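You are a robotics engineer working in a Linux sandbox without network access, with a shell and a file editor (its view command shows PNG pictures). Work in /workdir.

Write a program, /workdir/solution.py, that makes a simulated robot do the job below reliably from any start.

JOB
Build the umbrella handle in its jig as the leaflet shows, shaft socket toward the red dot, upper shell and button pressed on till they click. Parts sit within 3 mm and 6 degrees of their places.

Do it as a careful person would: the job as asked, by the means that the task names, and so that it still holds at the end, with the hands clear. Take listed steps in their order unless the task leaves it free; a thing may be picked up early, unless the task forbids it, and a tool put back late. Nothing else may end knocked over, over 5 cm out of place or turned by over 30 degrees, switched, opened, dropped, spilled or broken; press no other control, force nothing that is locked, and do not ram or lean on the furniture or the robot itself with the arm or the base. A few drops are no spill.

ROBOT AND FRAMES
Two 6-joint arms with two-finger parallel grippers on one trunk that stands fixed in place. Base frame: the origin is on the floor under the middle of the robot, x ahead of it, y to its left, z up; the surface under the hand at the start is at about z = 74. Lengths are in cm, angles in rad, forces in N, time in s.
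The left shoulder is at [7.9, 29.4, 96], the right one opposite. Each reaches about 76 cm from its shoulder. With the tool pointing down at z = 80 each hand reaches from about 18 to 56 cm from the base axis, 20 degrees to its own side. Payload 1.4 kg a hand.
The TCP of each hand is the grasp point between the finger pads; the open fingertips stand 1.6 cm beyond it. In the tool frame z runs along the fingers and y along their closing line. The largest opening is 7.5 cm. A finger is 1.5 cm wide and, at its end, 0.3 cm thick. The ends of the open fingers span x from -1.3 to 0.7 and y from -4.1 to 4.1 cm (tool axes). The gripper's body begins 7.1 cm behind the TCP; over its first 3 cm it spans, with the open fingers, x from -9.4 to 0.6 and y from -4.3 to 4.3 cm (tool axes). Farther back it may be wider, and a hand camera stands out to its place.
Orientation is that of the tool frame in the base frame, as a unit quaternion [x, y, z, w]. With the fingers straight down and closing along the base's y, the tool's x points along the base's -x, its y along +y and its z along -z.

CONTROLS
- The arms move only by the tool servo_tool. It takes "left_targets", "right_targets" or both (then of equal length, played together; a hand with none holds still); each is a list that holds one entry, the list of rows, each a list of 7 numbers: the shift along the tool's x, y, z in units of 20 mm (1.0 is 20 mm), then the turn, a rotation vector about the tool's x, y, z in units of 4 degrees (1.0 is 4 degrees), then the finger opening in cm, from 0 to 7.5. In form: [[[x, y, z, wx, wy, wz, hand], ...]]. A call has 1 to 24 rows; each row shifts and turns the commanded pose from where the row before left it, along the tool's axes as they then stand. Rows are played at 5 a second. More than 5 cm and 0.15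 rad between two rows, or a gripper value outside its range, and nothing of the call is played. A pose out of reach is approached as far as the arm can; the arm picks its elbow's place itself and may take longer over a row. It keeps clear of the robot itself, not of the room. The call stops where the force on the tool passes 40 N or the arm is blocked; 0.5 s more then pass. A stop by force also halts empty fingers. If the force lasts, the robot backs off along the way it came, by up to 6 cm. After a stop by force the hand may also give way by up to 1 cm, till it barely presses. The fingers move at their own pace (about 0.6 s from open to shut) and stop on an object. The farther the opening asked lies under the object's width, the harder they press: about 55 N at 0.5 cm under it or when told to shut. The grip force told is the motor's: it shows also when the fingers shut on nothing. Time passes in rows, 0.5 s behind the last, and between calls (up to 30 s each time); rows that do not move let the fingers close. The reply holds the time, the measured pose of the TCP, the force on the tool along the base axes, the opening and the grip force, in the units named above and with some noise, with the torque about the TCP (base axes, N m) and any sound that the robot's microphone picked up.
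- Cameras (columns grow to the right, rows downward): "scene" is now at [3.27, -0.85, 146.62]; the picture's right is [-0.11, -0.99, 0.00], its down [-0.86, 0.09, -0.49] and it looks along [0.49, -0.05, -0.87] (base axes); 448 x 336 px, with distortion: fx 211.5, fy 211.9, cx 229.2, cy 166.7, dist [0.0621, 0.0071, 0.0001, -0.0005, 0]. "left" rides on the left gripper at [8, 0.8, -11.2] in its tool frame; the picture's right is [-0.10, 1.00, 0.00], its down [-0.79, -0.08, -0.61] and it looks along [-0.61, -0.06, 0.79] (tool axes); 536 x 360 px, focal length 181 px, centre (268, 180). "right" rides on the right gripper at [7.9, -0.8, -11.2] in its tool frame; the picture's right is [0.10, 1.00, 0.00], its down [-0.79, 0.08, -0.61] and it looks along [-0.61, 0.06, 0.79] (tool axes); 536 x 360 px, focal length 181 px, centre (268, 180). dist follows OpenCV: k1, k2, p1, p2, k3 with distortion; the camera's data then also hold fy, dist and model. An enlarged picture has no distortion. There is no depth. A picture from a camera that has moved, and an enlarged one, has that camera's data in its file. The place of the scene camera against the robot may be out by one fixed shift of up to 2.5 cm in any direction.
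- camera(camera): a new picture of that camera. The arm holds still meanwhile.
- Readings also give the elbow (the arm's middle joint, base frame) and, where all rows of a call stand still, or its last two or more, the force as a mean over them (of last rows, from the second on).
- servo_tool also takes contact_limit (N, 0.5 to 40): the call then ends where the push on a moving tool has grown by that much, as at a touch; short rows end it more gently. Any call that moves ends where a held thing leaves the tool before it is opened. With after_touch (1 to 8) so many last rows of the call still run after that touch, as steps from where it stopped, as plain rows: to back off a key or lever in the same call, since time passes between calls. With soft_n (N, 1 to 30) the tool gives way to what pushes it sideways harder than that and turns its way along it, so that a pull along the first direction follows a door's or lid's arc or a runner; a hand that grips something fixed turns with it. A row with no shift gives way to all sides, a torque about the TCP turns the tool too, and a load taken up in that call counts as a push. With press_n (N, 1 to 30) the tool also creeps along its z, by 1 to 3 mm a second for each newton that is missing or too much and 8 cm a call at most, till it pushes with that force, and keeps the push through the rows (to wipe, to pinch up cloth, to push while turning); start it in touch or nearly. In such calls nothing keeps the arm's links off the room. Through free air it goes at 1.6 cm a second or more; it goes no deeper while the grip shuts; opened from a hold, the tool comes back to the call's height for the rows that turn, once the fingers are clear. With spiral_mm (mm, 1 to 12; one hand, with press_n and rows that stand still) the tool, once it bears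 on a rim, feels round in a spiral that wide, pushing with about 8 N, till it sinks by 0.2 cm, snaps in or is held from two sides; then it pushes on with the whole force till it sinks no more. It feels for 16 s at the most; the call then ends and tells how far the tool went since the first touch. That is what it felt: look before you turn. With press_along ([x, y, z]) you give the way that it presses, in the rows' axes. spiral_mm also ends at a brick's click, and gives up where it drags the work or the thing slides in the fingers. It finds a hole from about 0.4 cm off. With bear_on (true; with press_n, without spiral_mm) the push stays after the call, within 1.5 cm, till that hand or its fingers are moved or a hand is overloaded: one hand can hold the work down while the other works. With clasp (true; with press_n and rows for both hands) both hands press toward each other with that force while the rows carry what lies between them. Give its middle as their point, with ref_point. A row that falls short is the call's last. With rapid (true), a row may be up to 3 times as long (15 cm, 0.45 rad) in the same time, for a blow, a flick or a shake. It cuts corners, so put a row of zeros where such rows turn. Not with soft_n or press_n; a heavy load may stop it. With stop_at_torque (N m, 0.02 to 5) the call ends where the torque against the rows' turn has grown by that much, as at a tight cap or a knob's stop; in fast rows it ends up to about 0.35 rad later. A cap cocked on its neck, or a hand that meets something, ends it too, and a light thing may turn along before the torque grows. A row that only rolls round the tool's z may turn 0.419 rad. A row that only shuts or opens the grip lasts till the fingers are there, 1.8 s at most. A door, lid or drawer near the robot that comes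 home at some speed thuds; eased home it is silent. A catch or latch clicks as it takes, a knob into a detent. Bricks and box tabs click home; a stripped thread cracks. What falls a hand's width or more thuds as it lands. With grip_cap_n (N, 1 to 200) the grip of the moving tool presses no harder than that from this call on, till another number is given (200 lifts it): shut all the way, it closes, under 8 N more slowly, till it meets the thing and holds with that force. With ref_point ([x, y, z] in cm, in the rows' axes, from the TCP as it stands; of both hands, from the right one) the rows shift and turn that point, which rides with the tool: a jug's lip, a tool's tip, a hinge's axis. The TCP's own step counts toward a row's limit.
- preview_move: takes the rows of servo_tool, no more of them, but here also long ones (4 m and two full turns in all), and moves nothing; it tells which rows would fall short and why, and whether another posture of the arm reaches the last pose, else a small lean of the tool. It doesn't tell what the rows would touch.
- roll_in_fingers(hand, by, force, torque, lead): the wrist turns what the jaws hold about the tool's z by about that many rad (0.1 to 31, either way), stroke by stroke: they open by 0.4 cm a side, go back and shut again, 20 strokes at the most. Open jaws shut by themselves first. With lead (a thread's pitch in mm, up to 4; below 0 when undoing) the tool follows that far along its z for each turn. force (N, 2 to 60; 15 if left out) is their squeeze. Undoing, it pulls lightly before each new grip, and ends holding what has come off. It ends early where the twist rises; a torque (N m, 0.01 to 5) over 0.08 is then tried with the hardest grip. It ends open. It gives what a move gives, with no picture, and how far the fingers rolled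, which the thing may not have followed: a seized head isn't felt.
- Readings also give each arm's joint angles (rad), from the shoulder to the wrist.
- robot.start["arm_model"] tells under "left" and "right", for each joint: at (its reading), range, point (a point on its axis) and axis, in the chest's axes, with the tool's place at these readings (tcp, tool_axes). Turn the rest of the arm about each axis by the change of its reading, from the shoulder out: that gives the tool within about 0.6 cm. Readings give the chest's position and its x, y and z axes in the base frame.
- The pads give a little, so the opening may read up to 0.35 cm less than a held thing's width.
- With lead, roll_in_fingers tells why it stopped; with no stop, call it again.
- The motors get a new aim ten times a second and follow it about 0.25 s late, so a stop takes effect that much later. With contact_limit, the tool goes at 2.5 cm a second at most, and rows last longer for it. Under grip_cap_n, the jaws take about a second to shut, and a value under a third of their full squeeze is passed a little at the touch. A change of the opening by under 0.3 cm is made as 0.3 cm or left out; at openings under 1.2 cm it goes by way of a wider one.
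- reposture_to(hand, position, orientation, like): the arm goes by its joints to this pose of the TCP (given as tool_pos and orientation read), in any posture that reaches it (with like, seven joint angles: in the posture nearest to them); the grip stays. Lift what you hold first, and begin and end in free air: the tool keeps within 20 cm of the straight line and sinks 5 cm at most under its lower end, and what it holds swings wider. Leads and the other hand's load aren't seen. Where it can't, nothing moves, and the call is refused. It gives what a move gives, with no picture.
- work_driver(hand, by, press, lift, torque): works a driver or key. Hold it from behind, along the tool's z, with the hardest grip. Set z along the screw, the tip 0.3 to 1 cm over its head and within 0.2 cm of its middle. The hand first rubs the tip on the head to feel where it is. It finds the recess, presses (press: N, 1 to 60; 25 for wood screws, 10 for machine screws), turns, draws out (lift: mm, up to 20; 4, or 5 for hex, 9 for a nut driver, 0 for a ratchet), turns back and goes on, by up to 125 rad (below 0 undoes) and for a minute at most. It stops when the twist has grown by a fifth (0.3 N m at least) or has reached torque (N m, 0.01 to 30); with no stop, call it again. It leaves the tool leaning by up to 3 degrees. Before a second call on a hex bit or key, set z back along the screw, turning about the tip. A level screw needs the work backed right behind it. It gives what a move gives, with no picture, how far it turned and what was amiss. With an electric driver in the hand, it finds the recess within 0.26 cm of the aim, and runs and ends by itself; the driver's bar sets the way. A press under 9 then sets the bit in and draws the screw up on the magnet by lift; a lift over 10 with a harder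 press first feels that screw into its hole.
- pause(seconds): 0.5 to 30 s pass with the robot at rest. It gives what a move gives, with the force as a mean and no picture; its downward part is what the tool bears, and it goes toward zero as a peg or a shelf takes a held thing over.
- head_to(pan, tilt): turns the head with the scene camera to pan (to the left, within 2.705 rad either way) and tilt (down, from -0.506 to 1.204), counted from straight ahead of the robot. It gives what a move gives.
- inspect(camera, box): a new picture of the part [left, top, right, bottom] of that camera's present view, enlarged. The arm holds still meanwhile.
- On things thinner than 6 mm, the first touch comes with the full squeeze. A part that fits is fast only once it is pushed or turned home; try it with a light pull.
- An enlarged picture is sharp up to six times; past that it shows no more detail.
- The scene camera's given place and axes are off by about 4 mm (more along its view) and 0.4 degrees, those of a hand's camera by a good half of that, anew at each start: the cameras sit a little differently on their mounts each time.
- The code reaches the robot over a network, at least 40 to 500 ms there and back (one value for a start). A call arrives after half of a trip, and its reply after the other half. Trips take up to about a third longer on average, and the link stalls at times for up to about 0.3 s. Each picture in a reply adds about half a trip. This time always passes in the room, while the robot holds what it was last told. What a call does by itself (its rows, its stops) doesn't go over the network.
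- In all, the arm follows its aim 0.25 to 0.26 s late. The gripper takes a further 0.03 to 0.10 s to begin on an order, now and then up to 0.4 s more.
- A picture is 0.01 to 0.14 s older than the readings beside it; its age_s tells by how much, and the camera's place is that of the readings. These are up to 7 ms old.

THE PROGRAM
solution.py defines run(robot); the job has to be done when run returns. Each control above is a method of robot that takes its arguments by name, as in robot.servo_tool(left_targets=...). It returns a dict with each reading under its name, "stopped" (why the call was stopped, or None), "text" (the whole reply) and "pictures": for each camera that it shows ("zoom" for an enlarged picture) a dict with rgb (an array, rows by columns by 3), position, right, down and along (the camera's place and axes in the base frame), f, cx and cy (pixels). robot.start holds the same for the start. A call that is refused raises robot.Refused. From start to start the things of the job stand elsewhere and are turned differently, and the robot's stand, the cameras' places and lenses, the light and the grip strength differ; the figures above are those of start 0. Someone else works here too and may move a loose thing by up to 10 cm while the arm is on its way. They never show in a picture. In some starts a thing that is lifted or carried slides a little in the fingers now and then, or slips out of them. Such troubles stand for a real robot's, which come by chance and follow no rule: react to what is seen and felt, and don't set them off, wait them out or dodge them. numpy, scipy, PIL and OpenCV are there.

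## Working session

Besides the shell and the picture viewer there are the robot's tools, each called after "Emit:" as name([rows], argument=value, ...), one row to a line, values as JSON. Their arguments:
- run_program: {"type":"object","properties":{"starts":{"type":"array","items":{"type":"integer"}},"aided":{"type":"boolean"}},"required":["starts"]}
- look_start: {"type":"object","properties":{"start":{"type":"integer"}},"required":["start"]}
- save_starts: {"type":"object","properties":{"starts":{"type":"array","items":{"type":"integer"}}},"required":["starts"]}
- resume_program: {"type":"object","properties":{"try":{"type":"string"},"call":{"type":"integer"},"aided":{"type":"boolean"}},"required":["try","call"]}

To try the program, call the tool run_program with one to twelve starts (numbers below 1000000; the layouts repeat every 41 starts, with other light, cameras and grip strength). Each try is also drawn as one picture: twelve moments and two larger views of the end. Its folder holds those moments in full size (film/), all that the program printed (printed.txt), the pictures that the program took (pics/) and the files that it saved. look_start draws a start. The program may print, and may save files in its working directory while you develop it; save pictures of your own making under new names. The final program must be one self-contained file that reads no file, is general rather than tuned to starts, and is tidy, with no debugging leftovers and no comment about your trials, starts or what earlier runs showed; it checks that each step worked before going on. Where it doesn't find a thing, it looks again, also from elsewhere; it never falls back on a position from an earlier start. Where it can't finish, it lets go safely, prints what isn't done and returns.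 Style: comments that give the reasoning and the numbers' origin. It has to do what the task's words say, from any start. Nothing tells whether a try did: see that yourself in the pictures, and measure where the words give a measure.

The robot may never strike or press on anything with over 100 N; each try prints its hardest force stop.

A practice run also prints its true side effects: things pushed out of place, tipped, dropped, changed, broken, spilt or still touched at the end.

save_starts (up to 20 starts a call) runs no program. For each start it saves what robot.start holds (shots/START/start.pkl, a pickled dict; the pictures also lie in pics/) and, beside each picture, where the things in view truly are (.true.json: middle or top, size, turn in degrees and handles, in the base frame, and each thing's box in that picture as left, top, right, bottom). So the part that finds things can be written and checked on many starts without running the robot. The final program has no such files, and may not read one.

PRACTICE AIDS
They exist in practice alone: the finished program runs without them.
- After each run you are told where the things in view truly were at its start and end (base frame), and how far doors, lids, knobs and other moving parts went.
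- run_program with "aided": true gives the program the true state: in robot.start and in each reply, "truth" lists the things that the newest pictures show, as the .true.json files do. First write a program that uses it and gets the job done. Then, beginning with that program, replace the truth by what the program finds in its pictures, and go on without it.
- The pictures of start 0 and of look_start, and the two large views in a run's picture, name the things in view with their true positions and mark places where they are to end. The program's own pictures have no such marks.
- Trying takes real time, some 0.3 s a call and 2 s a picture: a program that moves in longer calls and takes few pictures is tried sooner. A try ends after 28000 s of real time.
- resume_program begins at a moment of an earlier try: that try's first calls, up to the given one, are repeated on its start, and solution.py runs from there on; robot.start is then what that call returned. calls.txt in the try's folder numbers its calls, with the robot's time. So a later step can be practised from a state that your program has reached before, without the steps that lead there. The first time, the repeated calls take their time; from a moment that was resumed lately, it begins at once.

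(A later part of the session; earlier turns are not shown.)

```bash
cd /workdir; ls; wc -l src/*.py; cat build.sh mk.sh; cat src/00_header.py; cat src/80_job.py
```

```text
bak
build.sh
dev
lg.sh
log.txt
mk.sh
mont.py
ov
pics
res.sh
runs
shots
sm.sh
solution.py
src
start0
tmp
     8 src/00_header.py
    69 src/10_geometry.py
   157 src/20_shapes.py
   118 src/30_parts.py
    79 src/35_steps.py
   354 src/40_vision.py
    93 src/50_belief.py
   281 src/60_arms.py
   437 src/70_room.py
   241 src/75_plans.py
   509 src/80_job.py
  2346 total
#!/bin/sh
cd /workdir; python - <<'P'
import glob
s='\n'.join(open(f).read().rstrip('\n')+'\n\n' for f in sorted(glob.glob('src/*.py'))).rstrip('\n')+'\n'
compile(s,'solution','exec'); open('dev/sol.py','w').write(s); print(len(s.splitlines()),'lines')
P
#!/bin/sh
# dev build: solution.py = program + hooks + optional extra
cd /workdir; ./build.sh && cat dev/sol.py dev/hooks.py $1 > solution.py && python -c "import solution"
"""Assembles the umbrella handle in its jig."""

import itertools

import cv2
import numpy as np
from scipy.spatial.transform import Rotation

# ----------------------------------------------------------------------------
# The job
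# ----------------------------------------------------------------------------

GRIP_FORCE = 40
# Push fits go home under 6 to 30 N; the robot stops a move at 40.
PRESS_FORCE = 32
# Where to aim when a part has come to rest on a rim: along and across the
# camera's line of sight, which is the less certain way, about the play apart.
PECKS = [(0, 0), (0.1, 0), (-0.1, 0), (0.2, 0), (-0.2, 0), (0, 0.1), (0, -0.1)]
# A part sits if it is this near to its seat: cm sideways, cm up, rad. The job allows
# 0.3 cm and 6 degrees; a part that is caught on a rib is 0.7 cm up or leans by over 10.
SITS = np.array([0.25, 0.3, np.radians(5)])
ATTEMPTS = 15


class Job:
    def __init__(self, robot):
        self.room = Room(robot)
        self.arms, self.things = self.room.arms, self.room.things
        self.planner = Planner(self.room)
        # shaken: a hand has been at the jig since the shell was last found in its place.
        self.done, self.shaken = set(), False
        # The views that the present step's searches have used; a new search should differ.
        self.views = []

    # ---- Finding the things

    def survey(self):
        room = self.room
        unsure = [arm for arm in self.arms if not room.calibrate(arm)]
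        for arm in self.arms:
            room.park(arm)
        # There is another background behind the fingers now.
        for arm in unsure:
            room.calibrate(arm)
        room.find_jig()
        room.find_leaflet()
        for part in (LOWER, UPPER, BUTTON, EYE, BLOCK, CATCH, SOCKET, SPRING):
            room.find(room.scene, room.overview, part)
        room.chart()
        # Three views of the jig tell the errors of an arm's joints, and the head's.
        for arm in self.arms:
            used = []
            for distance, elevations in ((30, (60, 75)), (25, (55, 70)), (23, (45, 60))):
                if room.go_and_see([arm], self.things[JIG].pose[:3, 3], distance, elevations, used):
                    room.look(arm.camera, self.things[JIG])
        room.chart()
        # A part that has not been seen could be run over.
        for step in STEPS:
            if not self.things[step.part].seen:
                self.search(step.part)

    def scan(self, part, place, reach=10):
        """Searches round a place with a hand's camera."""
        room = self.room
        target = np.r_[place[:2], room.level]
        arm = room.go_and_see(self.arms, target, 24, (45, 60, 75, 88), self.views)
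        if arm is None:
            return False
        picture = room.snap(arm.camera, target + np.c_[circle(0, 0, reach, 8), np.zeros(8)], 1)
        if room.find(arm.camera, picture, part, fallen=True):
            return True
        jig = self.things[JIG]
        if np.linalg.norm(jig.pose[:3, 3] - target) < reach + 2 and room.look(arm.camera, jig):
            return room.find_on_jig(arm.camera, room.snap(arm.camera, apply(jig.pose, JIG.corners), 0.5), part)
        return False

    def search(self, part):
        """Looks where the part last was, then with the head, then all over with the hands; true if found."""
        room, thing, jig = self.room, self.things[part], self.things[JIG].pose[:3, 3]
        last = thing.pose[:3, 3] if thing.parent else jig
        if thing.parent and self.scan(part, last):
            return True
        for arm in self.arms:
            room.park(arm)
        room.take_overview()
        # From that far a letter on a box can pass for a small part, so the head only gives a hint.
        hints = [thing.pose[:3, 3]] if room.find(room.scene, room.overview, part, True, 0.5) else []
        thing.seen = False
        # Places 13 cm apart; those that the head does not see well come first.
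        grid = TableView.GRID[40::65, ::65].reshape(-1, 2)
        grid = grid[TableView.lookup(room.inland, grid) > -4]
        grid = grid[np.argsort(np.linalg.norm(grid - last[:2], axis=1) + 3 * TableView.lookup(room.free, grid))]
        return any(self.scan(part, place) for place in (*hints, last, jig, jig, *grid, *hints, *grid))

    # ---- Checking

    def sight(self, arm, thing, least):
        """Measures a part on the table, which the hand may have brushed."""
        if not self.room.look(arm.camera, thing, least):
            thing.loosen(np.repeat((0.25, 0.05), 3))
            thing.seen = self.room.look(arm.camera, thing, 0.7)
            if not thing.seen:
                raise Trouble(f'the {thing.part.name} is not where it was')

    def check_hold(self, arm, picture=None):
        """Measures how the part sits in the fingers; it may have slid since the last look."""
        room, thing = self.room, arm.held
        if arm.gap < arm.hold.width - 0.6:
            raise Trouble(f'the {thing.part.name} has left the fingers')
        for doubt, least in ((0.01 if picture else 0.03, 0.68), (0.15, 0.68), (0.3, 0.6)):
            thing.loosen(np.repeat((doubt, 0.7 * doubt), 3))
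            if room.observe(arm.camera, picture, thing, least) if picture else room.look(arm.camera, thing, least):
                return
        raise Trouble(f'the {thing.part.name} does not show in the fingers')

    def watch(self, arm, step):
        """Measures what the step's part goes onto, and the part itself if it is held; returns the picture."""
        room = self.room
        points = np.vstack([apply(self.things[part].pose, part.corners) for part in (step.part, LOWER)])
        picture = room.snap(arm.camera, points, 0.4)
        base = self.things[step.base]
        if step.part is UPPER:
            # It hides the lower shell, and the jig round them tells as much.
            room.observe(arm.camera, picture, self.things[JIG], 0.5)
            room.observe(arm.camera, picture, base, 0.5)
        elif not room.observe(arm.camera, picture, base, 0.5):
            base.loosen(np.repeat((0.15, 0.02), 3))
            if not room.look(arm.camera, base, 0.55):
                raise Trouble(f'the {step.base.name} does not show in its place')
        if arm.held:
            self.check_hold(arm, picture)
        return picture

    def misfit(self, step):
        """How far the part is off its seat, in shares of what is allowed."""
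        part, off = step.part, inverse(self.room.seat_of(step)) @ self.things[step.part].pose
        miss = apply(off, part.middle) - part.middle
        angle = tilt_of(off)
        if part.turns:
            angle = np.linalg.norm(rot_vector((off @ repeats_of(part))[:, :3, :3]), axis=1).min()
        return np.max(np.array([np.linalg.norm(miss[:2]), abs(miss[2]), angle]) / SITS)

    def check_seat(self, step, arm):
        """Whether a part that should be in its seat is: seen from where the hand is, then from two more sides."""
        room, thing, used = self.room, self.things[step.part], []
        seat = step.seat @ min(repeats_of(step.part), key=lambda repeat: np.linalg.norm(
            (room.seat_of(step) @ repeat - thing.pose)[:3, :3]))
        found = False
        for view in range(3):
            if view or arm is None:
                arm = room.go_and_see(self.arms, room.seat_of(step)[:3, 3], 19, (55, 70, 85), used) or arm
            if arm is None:
                break
            room.look(arm.camera, self.things[JIG])
            picture = self.watch(arm, step)
            for spread in ((0.08, 0.08, 0.15, 0.04, 0.04, 0.04), (0.25, 0.25, 0.45, 0.2, 0.2, 0.2)):
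                if found:
                    thing.loosen(np.multiply(spread, 0.4))
                else:
                    thing.restart(self.things[step.base], seat, spread)
                if room.observe(arm.camera, picture, thing, 0.68):
                    found = True
                    break
            if found and self.misfit(step) < 1:
                return True
        thing.seen = found
        return False

    # ---- Taking and letting go

    def pick(self, thing, hold):
        room, arm, name = self.room, hold.arm, thing.part.name

        def goal(back=0.0):
            return thing.pose @ shift(*back * hold.back) @ hold.hand

        room.park(room.other(arm))
        room.travel(arm, goal(4.0))
        arm.grip(hold.width + PICK_SPARE)
        room.let_slide(thing, 0.2, 0.05)
        self.sight(arm, thing, 0.65)
        if room.is_reversed(arm.camera, thing):
            raise Trouble(f'the {name} lies the other way round')
        arm.move(goal(2.0), pace=0.5)
        self.sight(arm, thing, 0.65)
        arm.move(goal(0.2), pace=0.5)
        for _ in range(5):
            self.sight(arm, thing, 0.55)
            miss = (goal() - arm.pose)[:3, 3]
            if np.all(np.abs(miss) < (0.13, 0.13, 0.08)):
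                break
            arm.glide(shift(*0.8 * miss) @ arm.aim)
        arm.grip(max(hold.width - 1.0, 0), grip_cap_n=GRIP_FORCE)
        if not -0.4 < arm.gap - hold.width < (0.2 if hold.grip else 0.9):
            room.let_slide(thing, 0.4, 0.2)
            raise Trouble(f'the fingers did not close on the {name}')
        thing.hand_over(arm)
        arm.held, arm.hold = thing, hold
        # The jaws have drawn it to their middle and may have turned it.
        thing.local = shift(y=-apply(thing.local, hold.centre)[1]) @ thing.local
        thing.loosen(np.repeat((0.05, 0.03) if hold.grip else (0.15, 0.15), 3))
        arm.rise(1.5)
        self.check_hold(arm)

    def let_go(self, arm):
        """Opens the fingers as wide as there is room for, and lifts the hand off."""
        openings = np.minimum(arm.gap + np.array([RELEASE_SPARE, 1.1, PICK_SPARE]), arm.OPEN)
        gaps = self.room.clearance(arm, np.tile(arm.joints, (3, 1)), openings, mind_other=False)
        arm.grip(openings[np.flatnonzero(gaps >= min(gaps[0], 0.15))[-1]])
        if arm.gap < arm.opening - 0.15:
            # The tips bear on the shell's walls from inside, and would lift it.
            arm.grip(arm.gap - 0.3)
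        if arm.held:
            arm.held.hand_over(self.room.table)
        arm.held = None
        arm.rise(3.0)

    def set_down(self, step, arm, onward):
        """Puts the held part on bare table, where one of the onward holds can take it."""
        room, thing = self.room, arm.held

        def goal(height):
            hand = inverse(thing.local)
            return raised(spot, height) @ least_lean(step.part, hand, arm.hold.width)[0] @ hand

        cost, spot = self.planner.best_stop(step, arm.hold, inverse(thing.local), onward)
        if np.isinf(cost):
            raise Trouble(f'no place to set the {step.part.name} down')
        room.travel(arm, goal(1.8))
        thing.loosen(np.repeat((0.1, 0.1), 3))
        room.look(arm.camera, thing)
        arm.move(goal(0.8), pace=0.5)
        bottom = goal(-0.3)
        self.lower(arm, lambda: bottom, 0.6)
        spot[:2, 3] = thing.pose[:2, 3]
        self.let_go(arm)
        room.lay_down(thing, spot, 0.3)
        thing.seen = room.look(arm.camera, thing, 0.65)

    def draw_near(self, thing, arm, hand, way):
        """Drags a part over the table with the shut fingertips."""
        room, on_part = self.room, inverse(thing.pose) @ hand
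        room.park(room.other(arm))
        room.travel(arm, raised(hand, 3.0))
        arm.grip(3.0)
        room.let_slide(thing, 0.2, 0.05)
        self.sight(arm, thing, 0.65)
        arm.grip(0, grip_cap_n=GRIP_FORCE)
        arm.move(raised(thing.pose @ on_part, 1.0), pace=0.5)
        self.lower(arm, lambda: raised(thing.pose @ on_part, -0.7), 0.7, lambda: room.look(arm.camera, thing))
        start = arm.pose
        # The arm sags less as it draws in, so the aim sinks to keep up the push.
        arm.glide(shift(*way[:2], -0.3) @ arm.aim, pace=0.3)
        room.lay_down(thing, shift(*(arm.pose - start)[:2, 3]) @ thing.pose, 0.8)
        arm.rise(3.0)
        arm.grip(4.0)
        thing.seen = room.look(arm.camera, thing, 0.65)

    # ---- Putting in

    def seating(self, step, arm):
        """The part's turn and the height to let go at that suit how it sits in the fingers."""
        thing, hold = arm.held, arm.hold
        options = list(itertools.product(repeats_of(step.part), (0, 0.1, 0.2, 0.3)))
        hands = np.array([self.room.seat_of(step) @ shift(z=hold.grip.lift + more) @ repeat @ inverse(thing.local)
                          for repeat, more in options])
        costs = self.planner.rate(arm, hands, hold.width + RELEASE_SPARE, [thing])
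        # A second choice should not turn the hand round over the shell.
        costs += [10 * more for _, more in options] + 0.2 * np.linalg.norm(hands[:, :3, 0] - arm.pose[:3, 0], axis=1)
        if np.isinf(costs.min()):
            raise Trouble(f'the {step.part.name} sits too badly in the fingers')
        repeat, more = options[costs.argmin()]
        return repeat, hold.grip.lift + more

    def place(self, step, arm):
        room, thing = self.room, arm.held

        def goal(height):
            return shift(*aside) @ room.seat_of(step) @ shift(z=height) @ repeat @ inverse(thing.local)

        aside = error = np.zeros(3)
        for _ in range(3):
            # If the part has slid on the way, the hand has to stand otherwise.
            repeat, lift = self.seating(step, arm)
            if np.linalg.norm(between(arm.pose, goal(step.entry + 1.6)) * np.repeat((1, 10), 3)) < 1.5:
                break
            room.travel(arm, goal(step.entry + 1.6))
            self.check_hold(arm)
        room.look(arm.camera, self.things[JIG])
        sight = unit((thing.pose - arm.camera.pose)[:3, 3])
        axes = turn(z=np.arctan2(sight[1], sight[0]))[:3, :2]
        for peck in [PECKS[0]] * step.one_rim + PECKS:
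            aside = error + axes @ peck
            if step.base is not JIG:
                room.let_slide(self.things[LOWER], 0.05, 0.01)
            self.watch(arm, step)
            arm.move(goal(step.entry + 0.7), pace=0.4)
            left = self.lower(arm, lambda: goal(lift), step.entry - lift, lambda: self.watch(arm, step))
            # Where there is but one rim, the height of the touch tells the error along the line of sight.
            surprise = np.clip(lift + left - step.entry, -0.35, 0.35) * step.one_rim
            if left and abs(surprise) > 0.07:
                error = error + sight * surprise / sight[2]
            elif left and self.sweep(arm, axes):
                left = self.lower(arm, lambda: goal(lift), np.inf)
            self.watch(arm, step)
            if not left and np.linalg.norm((goal(lift) - arm.pose)[:2, 3]) < 0.5:
                if step.base is JIG:
                    # The shell's rounded foot can perch 1 mm up on an end stop; rubbed, it slides off.
                    self.lower(arm, lambda: goal(-0.6), np.inf)
                    self.sweep(arm, axes)
                return
            arm.rise(max(0, step.entry + 1.2 - (arm.pose - goal(0))[2, 3]))
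            self.check_hold(arm)
        raise Trouble(f'the {step.part.name} does not go in')

    def lower(self, arm, goal, entry, watch=None):
        """Lowers the hand onto goal() in short steps; returns how far over it it is held up, or 0.

        From entry cm over the goal on, the part may touch what it has to pass.
        """
        lags, waits = [], 0
        for _ in range(30):
            if watch and (arm.pose - goal())[2, 3] > entry - 0.2:
                watch()
            miss, twist = (goal() - arm.pose)[:3, 3], rot_vector(arm.pose[:3, :3].T @ goal()[:3, :3])
            above, lag = -miss[2] - entry, (arm.reading - arm.aim)[:3, 3]
            if miss[2] > -0.08:
                return 0.0
            # In free air the hand trails its aim by up to 4 mm; each one more is a push of 0.5 N.
            if above > 0.4 or not lags:
                lags.append(np.clip(lag[2], 0, 0.4))
            if lag[2] > np.median(lags) + (1.2 if above > 0.4 else 0.6 if above > -0.35 else 0.9):
                break
            aside = 0.6 * miss[:2]
            # Against a wall the aim would run away, and the part would bind.
            aside[(np.abs(lag[:2]) > 0.5) & (aside * lag[:2] < 0)] = 0
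            waiting = 0 < above < 0.45 and np.linalg.norm(miss[:2]) > 0.08 and waits < 4
            waits += waiting
            down = 0.0 if waiting else min(0.22 if above > -0.35 else 0.3, 0.05 - miss[2])
            arm.glide(shift(*aside, -down) @ arm.aim @ turn(*0.4 * twist * (above > 0)), rest=2)
        return -miss[2] * (miss[2] < -0.25)

    @staticmethod
    def sweep(arm, axes):
        """Rubs the part lightly over the rim that it rests on; true if it sinks in.

        The aim swings by up to 7 mm, of which the soft arm passes on about half.
        """
        height, middle = arm.reading[2, 3], raised(arm.aim, 0.35)
        for size in (0.45, 0.7):
            angles = np.arange(1, 19) * 2 * np.pi / 9
            asides = size * np.c_[np.sin(angles), 0.6 * np.sin(1.5 * angles)] @ axes.T
            arm.play([shift(*aside) @ middle for aside in asides] + [middle] * 2)
            if arm.reading[2, 3] < height - 0.2:
                return True
        return False

    @staticmethod
    def press(arm, force, snaps):
        """Pushes down, by 2 N more each time, till a new snap is heard or up to force; then eases off."""
        start, joints = arm.reading, arm.joints
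        for push in np.arange(2, 1.4 * force, 2):
            moved = (arm.reading - start)[:3, 3]
            # A snap takes 0.2 cm and the arm bends by 0.025 cm a newton; more means that the fingers slide.
            if arm.snaps > snaps or np.linalg.norm(moved[:2]) > 0.45 or -moved[2] > 0.6 + 0.025 * push:
                break
            if arm.glide(arm.bearing_down(joints, push), pace=0.4)[arm.side + '_mean force'][2] > force:
                break
        arm.glide(start, pace=0.6)
        return arm.snaps > snaps

    def push_home(self, step):
        """Presses on a part that lies loosely in its place with the shut fingers; true if it clicks."""
        room, thing = self.room, self.things[step.part]
        corners = step.part.corners
        top = corners[corners[:, 2] > step.part.high[2] - 0.1].mean(0)
        hands = np.array([Grip(top[0], 0, top[2], 0).hand(yaw, pitch)
                          for yaw in np.radians(np.arange(0, 360, 15)) for pitch in PITCHES])
        # The more upright the fingers, the less they slide.
        costs = np.array([self.planner.rate(arm, thing.pose @ hands, 0, [thing]) + 8 * hands[:, 2, 2]
                          for arm in self.arms])
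        if np.isinf(costs.min()):
            raise Trouble(f'no way to press on the {step.part.name}')
        arm, hand = self.arms[costs.min(1).argmin()], hands[costs.min(0).argmin()]
        room.park(room.other(arm))
        room.travel(arm, raised(thing.pose @ hand, 2.5))
        room.look(arm.camera, self.things[JIG])
        arm.grip(0, grip_cap_n=GRIP_FORCE)
        arm.move(raised(thing.pose @ hand, 0.9), pace=0.4)
        snaps = arm.snaps
        self.lower(arm, lambda: raised(thing.pose @ hand, -0.8), 0.8, lambda: room.look(arm.camera, self.things[JIG]))
        # A part that only has to slide in gets a light push.
        clicked = self.press(arm, PRESS_FORCE if step.clicks else 5, snaps)
        arm.rise(2.5)
        arm.grip(4.0)
        return clicked if step.clicks else self.check_seat(step, arm)

    # ---- The steps

    def advance(self, step):
        """Does the next thing that brings the part toward its seat; true once it is there."""
        thing = self.things[step.part]
        lost = not thing.seen
        if lost and not self.search(step.part):
            raise Lost(f'the {step.part.name} is nowhere in sight')
        if self.shaken and step.base is LOWER and not (step.part is UPPER and self.misfit(step) < 8):
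            self.review(STEPS[:1])
        self.shaken = False
        if lost and self.misfit(step) < 4:
            return self.settle(step, None)
        if step.part in REVERSIBLE and thing.pose[:3, 2] @ (-0.7, 0, 1) < 0:
            # Its upper side is then the one that a hand reaches more easily.
            thing.turn_over(shift(*step.part.middle) @ turn(x=np.pi) @ shift(*-step.part.middle))
        hold, onward = self.planner.plan(step)
        drag = self.planner.is_too_far(thing, hold) and self.planner.drag(thing)
        if drag:
            self.draw_near(thing, *drag)
            return False
        if hold is None:
            thing.seen = False
            raise Trouble(f'no way to take the {step.part.name} to its place')
        arm = hold.arm
        self.pick(thing, hold)
        if onward:
            self.set_down(step, arm, onward)
            return False
        snaps, self.shaken = arm.snaps, True
        self.place(step, arm)
        if step.clicks and self.press(arm, step.clicks, snaps):
            self.done.add(step)
        self.let_go(arm)
        if not self.settle(step, arm):
            raise Trouble(f'the {step.part.name} does not sit')
        self.shaken = False
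        return True

    def settle(self, step, arm):
        """Checks a part that lies in or near its seat, and pushes it home if that is all it lacks."""
        sits = self.check_seat(step, arm)
        if step in self.done or (sits and not step.clicks):
            return True
        return self.things[step.part].seen and self.misfit(step) < 2.2 and self.push_home(step)

    def recover(self, step):
        """After a mishap: gets the hands clear, and sets down what one of them still holds."""
        for arm in self.arms:
            thing = arm.held
            if thing:
                # A stop halts the fingers; only when they have shut again does their gap tell.
                arm.glide(arm.aim, rest=5)
            if thing and arm.gap < arm.hold.width - 0.6:
                thing.hand_over(self.room.table)
                arm.held, thing.seen = None, False
            elif not thing and arm.gap > arm.opening + 0.3:
                self.let_go(arm)
            if arm.pose[2, 3] < self.room.level + 8:
                arm.rise(2.5)
            if arm.held:
                self.set_down(step, arm, self.planner.best_few(self.planner.seating_holds(step)))

    def install(self, step):
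        troubled, self.planner.mishaps, self.views = False, [], []
        for _ in range(ATTEMPTS):
            try:
                if troubled:
                    self.recover(step)
                troubled = False
                if step in self.done or self.advance(step):
                    self.done.add(step)
                    return
            except Trouble as trouble:
                print(f'{step.part.name}: {trouble}')
                troubled = True
                self.planner.mishaps.append({arm: arm.pose for arm in self.arms})
        raise Lost(f'the {step.part.name} would not go into its place')

    def build(self):
        self.survey()
        for step in STEPS:
            if step.part is UPPER:
                self.review(STEPS[:STEPS.index(step)])
            self.install(step)

    def review(self, steps):
        """Looks over the parts before the upper shell hides them, and puts back any that has shifted."""
        arm = self.room.go_and_see(self.arms, self.things[LOWER].pose[:3, 3], 19, (70, 85), [])
        for step in steps:
            # The catch hides the spring, but sits at its height only on top of it.
            if step.part is not SPRING and not self.check_seat(step, arm):
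                self.done.remove(step)
                self.install(step)
                arm = None

    def finish(self):
        """Leaves the hands empty and clear."""
        for arm in self.arms:
            try:
                if arm.held:
                    self.recover(next(step for step in STEPS if step.part is arm.held.part))
            except Trouble:
                # With nowhere better to go, the part is let down where it is till it touches.
                bottom = raised(arm.pose, self.room.level - arm.pose[2, 3])
                self.lower(arm, lambda: bottom, 0)
                self.let_go(arm)
        for arm in self.arms:
            self.room.park(arm)


def run(robot):
    job = Job(robot)
    for stage in (job.build, job.finish):
        try:
            stage()
        except (Trouble, Lost, robot.Refused) as trouble:
            print(f'Giving up: {trouble}')
    missing = [step.part.name for step in STEPS if step not in job.done]
    print('Not in place: ' + ', '.join(missing) if missing else 'The handle is built.')
```

```bash
cd /workdir; cat src/10_geometry.py src/20_shapes.py src/30_parts.py src/35_steps.py
```

```text
# ----------------------------------------------------------------------------
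# Poses (4 x 4 matrices; cm and rad)
# ----------------------------------------------------------------------------

def unit(v):
    return v / np.maximum(np.linalg.norm(v, axis=-1, keepdims=True), 1e-12)


def skew(v):
    return np.array([[0, -v[2], v[1]], [v[2], 0, -v[0]], [-v[1], v[0], 0.0]])


def rot(vector):
    return cv2.Rodrigues(np.asarray(vector, float))[0]


def rot_vector(matrix):
    return Rotation.from_matrix(matrix).as_rotvec()


def pose(matrix=None, place=(0, 0, 0)):
    out = np.eye(4)
    out[:3, 3] = place
    if matrix is not None:
        out[:3, :3] = matrix
    return out


def shift(x=0.0, y=0.0, z=0.0):
    return pose(None, (x, y, z))


def turn(x=0.0, y=0.0, z=0.0):
    return pose(rot((x, y, z)))


def inverse(t):
    return pose(t[:3, :3].T, -t[:3, :3].T @ t[:3, 3])


def apply(t, points):
    return np.asarray(points) @ t[:3, :3].T + t[:3, 3]


def nudge(six):
    """The small motion [shift, rotation vector] as a pose."""
    return pose(rot(six[3:]), six[:3])


def between(a, b):
    """The motion from pose a to pose b in a's axes: a @ nudge(result) == b."""
    d = inverse(a) @ b
    return np.r_[d[:3, 3], rot_vector(d[:3, :3])]


def adjoint(t):
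    """Carries a small motion from the axes of t into those that t is given in."""
    r = t[:3, :3]
    return np.block([[r, skew(t[:3, 3]) @ r], [np.zeros((3, 3)), r]])


def yaw_of(t):
    return np.arctan2(t[1, 0] - t[0, 1], t[0, 0] + t[1, 1])


def tilt_of(t):
    return np.arccos(np.clip(t[2, 2], -1, 1))


# ----------------------------------------------------------------------------
# Shapes: unions of convex prisms, some with prisms cut out of them
# ----------------------------------------------------------------------------

class Prism:
    """A convex outline drawn out from z0 to z1 in its own frame.

    bevel is the radius of its edges: one for all, or (bottom, top, upright).
    """

    def __init__(self, outline, z0, z1, frame=np.eye(4), bevel=0.0, cuts=()):
        outline = np.asarray(outline, float)
        self.bevel, self.cuts = np.broadcast_to(bevel, 3), cuts
        self.low, self.high = (apply(frame, np.c_[outline, np.full(len(outline), z)])
                               for z in (z0, z1))
        self.axis = frame[:3, 2]
        self.sides = np.cross(unit(np.roll(self.low, -1, 0) - self.low), self.axis)
        self.sides *= np.sign(self.sides[0] @ (self.low[0] - self.low.mean(0)))
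        self.normals = np.vstack([self.sides, self.axis, -self.axis])
        self.offsets = np.sum(self.normals * np.vstack([self.low, self.high[0], self.low[0]]), 1)

    def depth(self, points):
        """Distance outside the nearest face; negative inside."""
        out = (points @ self.normals.T - self.offsets).max(1)
        for cut in self.cuts:
            out = np.maximum(out, -cut.depth(points))
        return out

    def span(self, origin, rays):
        """Where each line origin + t * ray enters and leaves the uncut prism."""
        rate = rays @ self.normals.T
        rate[np.abs(rate) < 1e-9] = 1e-9
        t = (self.offsets - self.normals @ origin) / rate
        return np.where(rate < 0, t, -np.inf).max(1), np.where(rate > 0, t, np.inf).min(1)

    def first_hit(self, origin, rays):
        """The t at which each line first meets material, or infinity."""
        near, far = self.span(origin, rays)
        holes = [cut.span(origin, rays) for cut in self.cuts]
        for enter, leave in holes * len(holes):
            near = np.where((enter <= near + 1e-6) & (leave > near), leave, near)
        return np.where((near < far - 1e-5) & (far > 0), near, np.inf)

    def edge_rows(self, spacing):
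        """Points along all edges, as rows [point, tangent, normal 1, normal 2, bevel]."""
        rows = []
        ring = np.roll(self.low, -1, 0) - self.low
        ends = np.r_[0, np.cumsum(np.linalg.norm(ring, axis=1))]
        count = int(np.ceil(ends[-1] / spacing))
        for along in (np.arange(count) + 0.5) * ends[-1] / count:
            i = np.searchsorted(ends, along) - 1
            for rim, cap, bevel in zip((self.low, self.high), (-self.axis, self.axis), self.bevel):
                point = rim[i] + unit(ring[i]) * (along - ends[i])
                rows.append(np.r_[point, unit(ring[i]), self.sides[i], cap, bevel])
        count = int(np.ceil(np.linalg.norm(self.high[0] - self.low[0]) / spacing))
        for i, (low, high) in enumerate(zip(self.low, self.high)):
            for part in (np.arange(count) + 0.5) / count:
                rows.append(np.r_[low + part * (high - low), self.axis,
                                  self.sides[i - 1], self.sides[i], self.bevel[2]])
        return rows


def rectangle(x0, x1, y0, y1):
    return [(x0, y0), (x1, y0), (x1, y1), (x0, y1)]


def circle(x, y, radius, corners=32, start=0.0):
    angles = start + np.arange(corners) * 2 * np.pi / corners
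    return np.c_[x + radius * np.cos(angles), y + radius * np.sin(angles)]


def rounded(half_x, half_y, radius):
    arcs = []
    for quarter, (sx, sy) in enumerate(((1, 1), (-1, 1), (-1, -1), (1, -1))):
        angles = (quarter + np.linspace(0, 1, 7)) * np.pi / 2
        arcs.append(np.c_[sx * (half_x - radius) + radius * np.cos(angles),
                          sy * (half_y - radius) + radius * np.sin(angles)])
    return np.vstack(arcs)


def box(x0, x1, y0, y1, z0, z1, **more):
    return Prism(rectangle(*sorted((x0, x1)), *sorted((y0, y1))), z0, z1, **more)


class Shape:
    """A rigid body: tells which of its edges a camera sees and what it hides.

    trusted picks, from an array of points, those whose edges are good to measure by.
    """

    def __init__(self, prisms, spacing, trusted=lambda points: True):
        self.prisms = prisms
        self.corners = np.vstack([np.vstack([p.low, p.high]) for p in prisms])
        self.low, self.high = self.corners.min(0), self.corners.max(0)
        self.middle = (self.low + self.high) / 2
        self.radius = np.linalg.norm(self.corners - self.middle, axis=1).max()
        rows = np.array([row for p in prisms for q in (p, *p.cuts) for row in q.edge_rows(spacing)])
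        point, tangent, one, two = (rows[:, i:i + 3] for i in (0, 3, 6, 9))
        # Faces that meet at under 25 degrees are facets of one round surface.
        smooth = np.sum(one * two, 1) > 0.9
        # Of the four quarters round a true edge, one or three hold material;
        # edges that are buried or cut away fail this test.
        into_two, into_one = unit(np.cross(tangent, one)), unit(np.cross(tangent, two))
        into_two *= np.sign(np.sum(into_two * two, 1))[:, None]
        into_one *= np.sign(np.sum(into_one * one, 1))[:, None]
        signs = np.array([(-1, -1), (-1, 1), (1, -1), (1, 1)])
        full = np.array([self.depth(point + 0.01 * (a * into_one + b * into_two)) < 0
                         for a, b in signs]).T
        convex, concave = full.sum(1) == 1, full.sum(1) == 3
        outward = np.where(convex[:, None], -signs[full.argmax(1)], signs[full.argmin(1)])
        on_skin = (self.depth(point - 0.01 * one) < 0) & (self.depth(point + 0.01 * one) > 0)
        outward[smooth] = 1
        keep = np.where(smooth, on_skin, convex | concave) & trusted(point)
        self.point, self.tangent = point[keep], tangent[keep]
        self.one, self.two = (one * outward[:, :1])[keep], (two * outward[:, 1:])[keep]
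        self.smooth, self.concave = smooth[keep], (concave & ~smooth)[keep]
        self.bevel = np.where(convex & ~smooth, rows[:, 12], 0)[keep]

    def depth(self, points):
        return np.min([p.depth(points) for p in self.prisms], 0)

    def gap(self, points, most):
        """The depth of the points within most of the bounding box; of the others, their distance from it."""
        out = np.maximum(self.low - points, points - self.high).max(-1)
        near = out < most
        out[near] = self.depth(points[near])
        return out

    def first_hit(self, origin, rays):
        return np.min([p.first_hit(origin, rays) for p in self.prisms], 0)

    def edges_from(self, eye):
        """The edge points seen from eye, their tangents, outward normals and kind."""
        sight = unit(eye - self.point)
        facing_one, facing_two = np.sum(self.one * sight, 1), np.sum(self.two * sight, 1)
        contour = ((facing_one > 0) != (facing_two > 0)) & ~self.concave
        crease = (np.minimum(facing_one, facing_two) > 0.15) & ~self.smooth
        take = contour | crease
        sight, contour, tangent = sight[take], contour[take], self.tangent[take]
        one, two, corner = self.one[take], self.two[take], self.point[take]
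        middle = unit(one + two)
        across = unit(np.cross(tangent, sight))
        across *= np.where(np.sum(across * middle, 1) < 0, -1, 1)[:, None]
        # A rounded edge shows where its little cylinder turns away from the eye.
        axis = -(one + two) / (1 + np.sum(one * two, 1))[:, None]
        point = corner + self.bevel[take, None] * (axis + np.where(contour[:, None], across, middle))
        probe = corner + 0.02 * np.where(contour[:, None], across, middle)
        hit = self.first_hit(eye, probe - eye)
        seen = hit > 0.995
        kind = np.where(contour, np.where(np.isinf(hit), OUTLINE, STEP), CREASE)
        return point[seen], tangent[seen], across[seen], kind[seen]


# An outline has the background behind it, a step more of the same body.
OUTLINE, STEP, CREASE = range(3)


# ----------------------------------------------------------------------------
# The things of the job. Sizes are those of the parts themselves, in cm. Each
# has z = 0 at its foot and +x toward the red dot once it is in its place.
# ----------------------------------------------------------------------------

TABLE = 74.0
# Frames that lay a prism's axis along x (outline in y, z) or y (outline in x, z).
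ALONG_X = pose(np.array([[0, 0, 1], [1, 0, 0], [0, 1, 0]]))
ALONG_Y = pose(np.array([[1, 0, 0], [0, 0, 1], [0, 1, 0]]))

# Colours relative to the bare table's, which cancels light and colour cast:
# the middle and spread of log(red / green), log(blue / green), log(brightness).
BARE = (0, 0, 0), (0.02, 0.035, 0.25)
GREY = (-0.08, 0.14, -0.3), (0.035, 0.05, 0.3)
BLUE = (-0.5, 0.7, -0.8), (0.22, 0.2, 0.6)
CREAM = (0.015, -0.12, -0.15), (0.03, 0.05, 0.4)
BLACK = (-0.03, 0.08, -1.3), (0.08, 0.15, 0.3)
YELLOW = (0.16, -0.95, -0.3), (0.08, 0.35, 0.4)
STEEL = (-0.035, 0.12, -0.35), (0.03, 0.05, 0.45)
WHITE = (-0.03, 0.12, 0.1), (0.03, 0.045, 0.3)
PAPER = (-0.025, 0.1, 0.2), (0.03, 0.04, 0.25)
RED = (0.85, 0.08, -0.8), (0.25, 0.2, 0.5)


class Part(Shape):
    """A shape with a name and colour; turns says how often it repeats about z (0: round).

    Turned end for end about x = pivot, it is most easily mistaken for itself.
    """

    def __init__(self, name, colour, prisms, spacing, turns=1, pivot=0.0, **more):
        super().__init__(prisms, spacing, **more)
        self.name, self.colour, self.turns = name, colour, turns
        self.twin = shift(2 * pivot) @ turn(z=np.pi)


def tube(x, outer, inner, z0, z1, **more):
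    return Prism(circle(x, 0, outer), z0, z1, cuts=[Prism(circle(x, 0, inner), z0, z1)], **more)


def mirrored(x0, x1, y0, y1, z0, z1):
    return [box(x0, x1, side * y0, side * y1, z0, z1, bevel=0.04) for side in (1, -1)]


# The jig's z = 0 is the top of its plate. Its polished sides mirror the table,
# so only the edges from there up can be seen.
JIG_PLATE = 1.0
RED_DOT = (7.05, 1.25, 0.0)
JIG = Part('jig', GREY, [
    box(-8.48, 8.48, -3.56, 3.56, -0.09, -0.06),
    box(4.68, 5.4, -1.2, 1.2, -0.08, 0.57, bevel=0.06),
    box(-6.8, -4.68, -1.2, 1.2, -0.08, 0.35, bevel=0.06),
    Prism(circle(*RED_DOT[:2], 0.5), -0.08, 0.02),
    Prism(circle(-7.33, 2.5, 0.54, 6, np.pi / 6), -0.08, 0.26),
    Prism(circle(7.33, -2.5, 0.54, 6, np.pi / 6), -0.08, 0.26),
    *mirrored(2.43, 3.59, 1.97, 2.59, -0.08, 0.76),
    *mirrored(-3.59, -2.43, 1.97, 2.59, -0.08, 0.76)], 0.2)

LOWER = Part('lower shell', BLUE, [
    Prism(rounded(4.6, 1.895, 0.7), 0, 1.37, bevel=(0.35, 0.08, 0), cuts=[
        Prism(rounded(4.35, 1.68, 0.57), 0.33, 1.37),
        box(-4.6, -4.35, -0.45, 0.45, 0.33, 1.37),
        box(4.35, 4.6, -0.75, 0.75, 0.68, 1.37)]),
    Prism(circle(-0.3, 0, 0.3, 24), 0.2, 2.38, bevel=0.12),
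    box(-3.35, -3.1, -1.7, 1.7, 0.2, 1.09, bevel=0.05),
    box(-1.82, -1.57, -1.7, 1.7, 0.2, 1.09, bevel=0.05),
    *mirrored(-3.1, -1.82, 0.96, 1.15, 0.2, 1.09),
    *mirrored(-0.89, 0.29, 0.76, 0.95, 0.2, 1.67),
    *mirrored(1.66, 1.94, 0.8, 1.7, 0.2, 1.09),
    *mirrored(1.94, 4.19, 1.06, 1.24, 0.2, 1.09)], 0.15)

SOCKET = Part('shaft socket', CREAM, [
    box(-1.7, -1.3, -1, 1, 0, 2, bevel=0.08),
    box(0.055, 0.465, -1, 1, 0, 2, bevel=0.08),
    Prism(circle(0, 1, 0.705), -1.6, 1.71, ALONG_X, 0.08,
          cuts=[Prism(circle(0, 1, 0.5), 0.5, 1.71, ALONG_X)])], 0.1, pivot=-0.62)

EYE = Part('strap eye', BLACK, [
    box(0.775, 1.57, -0.895, 0.895, 0, 0.98, bevel=0.08),
    box(-0.2, 0.9, -0.4, 0.4, 0, 0.97, bevel=0.08),
    tube(-0.68, 0.895, 0.435, 0, 0.97, bevel=0.08)], 0.1)

BLOCK = Part('lock block', YELLOW, [box(-0.595, 0.595, -0.897, 0.897, 0, 1.68, bevel=0.07)], 0.08, turns=2)

# The coil is taken as the tube that it winds round.
SPRING = Part('spring', STEEL, [tube(0, 0.506, 0.423, 0.02, 0.91, bevel=0.04)], 0.06, turns=0)

CATCH = Part('catch', WHITE, [
    box(-1.303, 0.303, -0.703, 0.703, 0.01, 1, bevel=0.055, cuts=[Prism(circle(-0.5, 0, 0.347, 24), 0, 1)]),
    Prism([(0.2, -0.535), (1.295, -0.205), (1.295, 0.205), (0.2, 0.535)], 0.01, 0.99, bevel=0.055)],
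    0.08, pivot=-0.5)

UPPER = Part('upper shell', BLUE, [
    Prism(rounded(4.6, 1.89, 0.68), 0.05, 1.6, bevel=(0.05, 0.37, 0), cuts=[
        Prism(rounded(4.37, 1.67, 0.5), 0, 1.37),
        box(4.37, 4.6, -0.74, 0.74, 0, 0.71)]),
    tube(-0.3, 1.21, 0.93, 1.4, 2.0, bevel=0.02)], 0.15)

BUTTON = Part('button', RED, [Prism(circle(0, 0, 0.894), 0.04, 1.13, bevel=(0.08, 0.1, 0))], 0.08, turns=0)

# The leaflet is an A3 sheet on a stand; its frame is the middle of its lower edge.
LEAFLET = Part('leaflet', PAPER, [Prism([(0, 0), (19.3, 0), (15.2, 26.3)], -21.2, 21.2, ALONG_X)], 0.5,
               trusted=lambda p: p[:, 1] < 0.58 * p[:, 2] + 0.1)


def finger(side):
    """One finger in tool axes, moved so that its pad lies in y = 0."""
    flip = np.diag([1, side, 1, 1.0])
    back = Prism([(-0.5, 1.6), (-2.62, -1), (-4.8, -3), (-9.4, -6), (-9.4, 1.6)], 0, 3.1, flip @ ALONG_Y)
    blade = [(0, 1.6), (0.283, 1.6), (0.763, -1.09), (0.763, -6.5), (0, -6.5)]
    root = [(0, -1.09), (0.763, -1.09), (3.025, -6.5), (0, -6.5)]
    prisms = [Prism(outline, -9.4, 0.6, flip @ ALONG_X, cuts=[back]) for outline in (blade, root)]
    # Only the tip and the straight front are modelled closely enough to measure by.
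    return Shape(prisms, 0.08, lambda p: (p[:, 2] > -1) | ((p[:, 2] > -2.6) & (p[:, 0] > 0)))


FINGERS = {side: finger(side) for side in (1, -1)}

class Grip:
    """A way to take a part: the jaws close round (x, 0), across it or end to end.

    tips is the fingertips' height over the part's foot. lift is how far over
    its seat the part is let go, so that the fingers stay clear of the shell.
    """

    def __init__(self, x, width, tips, lift, end_to_end=False):
        self.x, self.width, self.tips, self.lift = x, width, tips, lift
        self.yaw = np.pi / 2 * end_to_end

    def hand(self, yaw, pitch):
        """The hand's pose in the part's frame; pitch leans the hand toward its camera."""
        lean = turn(y=-pitch) @ np.diag([-1, 1, -1, 1.0])
        pad = apply(lean, PAD)
        lowest = pad[:, 2].min()
        middle = pad[pad[:, 2] < lowest + 0.5, 0].mean()
        return shift(self.x) @ turn(z=self.yaw + yaw) @ shift(-middle, 0, self.tips - lowest) @ lean


# Points on the end of a pad in tool axes: 1.05 cm wide at the tip, the back at 45 degrees.
PAD = np.array([(x, 0, z) for z in np.arange(1.6, 0, -0.05) for x in np.arange(0.6, z - 2.06, -0.05)])


class Step:
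    """One step of the leaflet: part goes onto base at seat.

    entry is the height over the seat at which it first may touch something;
    with one_rim, there is no other height at which it can get stuck. A part
    that clicks is first pressed on while held, with up to that many newtons.
    """

    def __init__(self, part, base, seat, entry, grips, one_rim=False, clicks=0):
        self.part, self.base, self.seat = part, base, shift(*seat)
        self.entry, self.grips, self.one_rim, self.clicks = entry, grips, one_rim, clicks


STEPS = [
    Step(LOWER, JIG, (0, 0, 0), 0.75, [Grip(0, 3.8, 0.4, 0)]),
    Step(SOCKET, LOWER, (3.75, 0, 0.38), 0.75, [Grip(0, 3.4, 1.0, 0.05, True), Grip(0.26, 2, 1.05, 0.25)]),
    Step(EYE, LOWER, (-5.03, 0, 0.38), 1.0, [Grip(-0.8, 1.8, 0.3, 0)]),
    Step(BLOCK, LOWER, (-2.46, 0, 0.38), 0.75, [Grip(0, 1.8, 0.9, 0.3), Grip(0, 1.2, 0.9, 0.3, True)]),
    Step(SPRING, LOWER, (-0.3, 0, 0.38), 2.0, [Grip(0, 1.05, 0.25, 1.25)], one_rim=True),
    Step(CATCH, LOWER, (0.2, 0, 1.28), 1.1, [Grip(-0.5, 1.4, 0.35, 0.25)], one_rim=True),
    Step(UPPER, LOWER, (0, 0, 1.33), 0.7, [Grip(0, 3.8, 0.4, 0)], clicks=24),
    Step(BUTTON, UPPER, (-0.3, 0, 1.58), 0.42, [Grip(0, 1.8, 0.6, 0.1)], clicks=14)]


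def diameters(centre, width, frame=np.eye(4), count=8):
    """The pinches across something round, whose axis is the frame's z."""
    return [(centre, frame[:3, :3] @ (np.cos(a), np.sin(a), 0), width) for a in np.arange(count) * np.pi / count]


# Where else a part can be pinched to fetch or right it: middle, closing line and width.
X, Y, Z = np.eye(3)
PINCHES = {
    LOWER: [((x, 0, 0.85), Y, 3.8) for x in (-3, -1.5, 0, 1.5, 3)] + diameters((-0.3, 0, 2.15), 0.6),
    SOCKET: [((x, 0, 1), line, 2) for x in (-1.5, 0.26) for line in (Y, Z)] + [((0, 0, 1), X, 3.4)]
            + diameters((1.2, 0, 1), 1.4, ALONG_X, 6),
    EYE: [((1.17, 0, 0.7), Y, 1.8), ((0, 0, 0.7), X, 3.15)] + diameters((-0.68, 0, 0.7), 1.8),
    BLOCK: [((0, 0, z), line, width) for z in (0.85, 1.2) for line, width in ((X, 1.2), (Y, 1.8))],
    SPRING: diameters((0, 0, 0.6), 1.05, count=16),
    CATCH: [((-0.5, 0, 0.7), Y, 1.4), ((0, 0, 0.7), X, 2.6)],
    UPPER: [((x, 0, 0.8), Y, 3.8) for x in (-3, -1.5, 0, 1.5, 3)] + diameters((-0.3, 0, 1.95), 2.42),
    BUTTON: diameters((0, 0, 0.75), 1.8, count=16)}


def resting(part, x=0.0, y=0.0):
    """The part rolled about x or y by so many quarter turns, lying with its middle over the origin."""
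    rolled = turn(x * np.pi / 2, y * np.pi / 2)
    return shift(*-apply(rolled, part.middle)[:2], -apply(rolled, part.corners)[:, 2].min()) @ rolled


# How else than upright a part may come to rest after a fall, as far as it looks different then.
TUMBLED = {part: [resting(part, *turns) for turns in ways] for part, ways in {
    LOWER: [(1, 0)], SOCKET: [(0, -1)], EYE: [(1, 0)], BLOCK: [(0, 1), (1, 0)], SPRING: [(1, 0)],
    CATCH: [(1, 0)], UPPER: [(1, 0), (2, 0)], BUTTON: [(1, 0)], JIG: []}.items()}
# These are the same upside down.
REVERSIBLE = (SOCKET, EYE, BLOCK, SPRING, CATCH)
```

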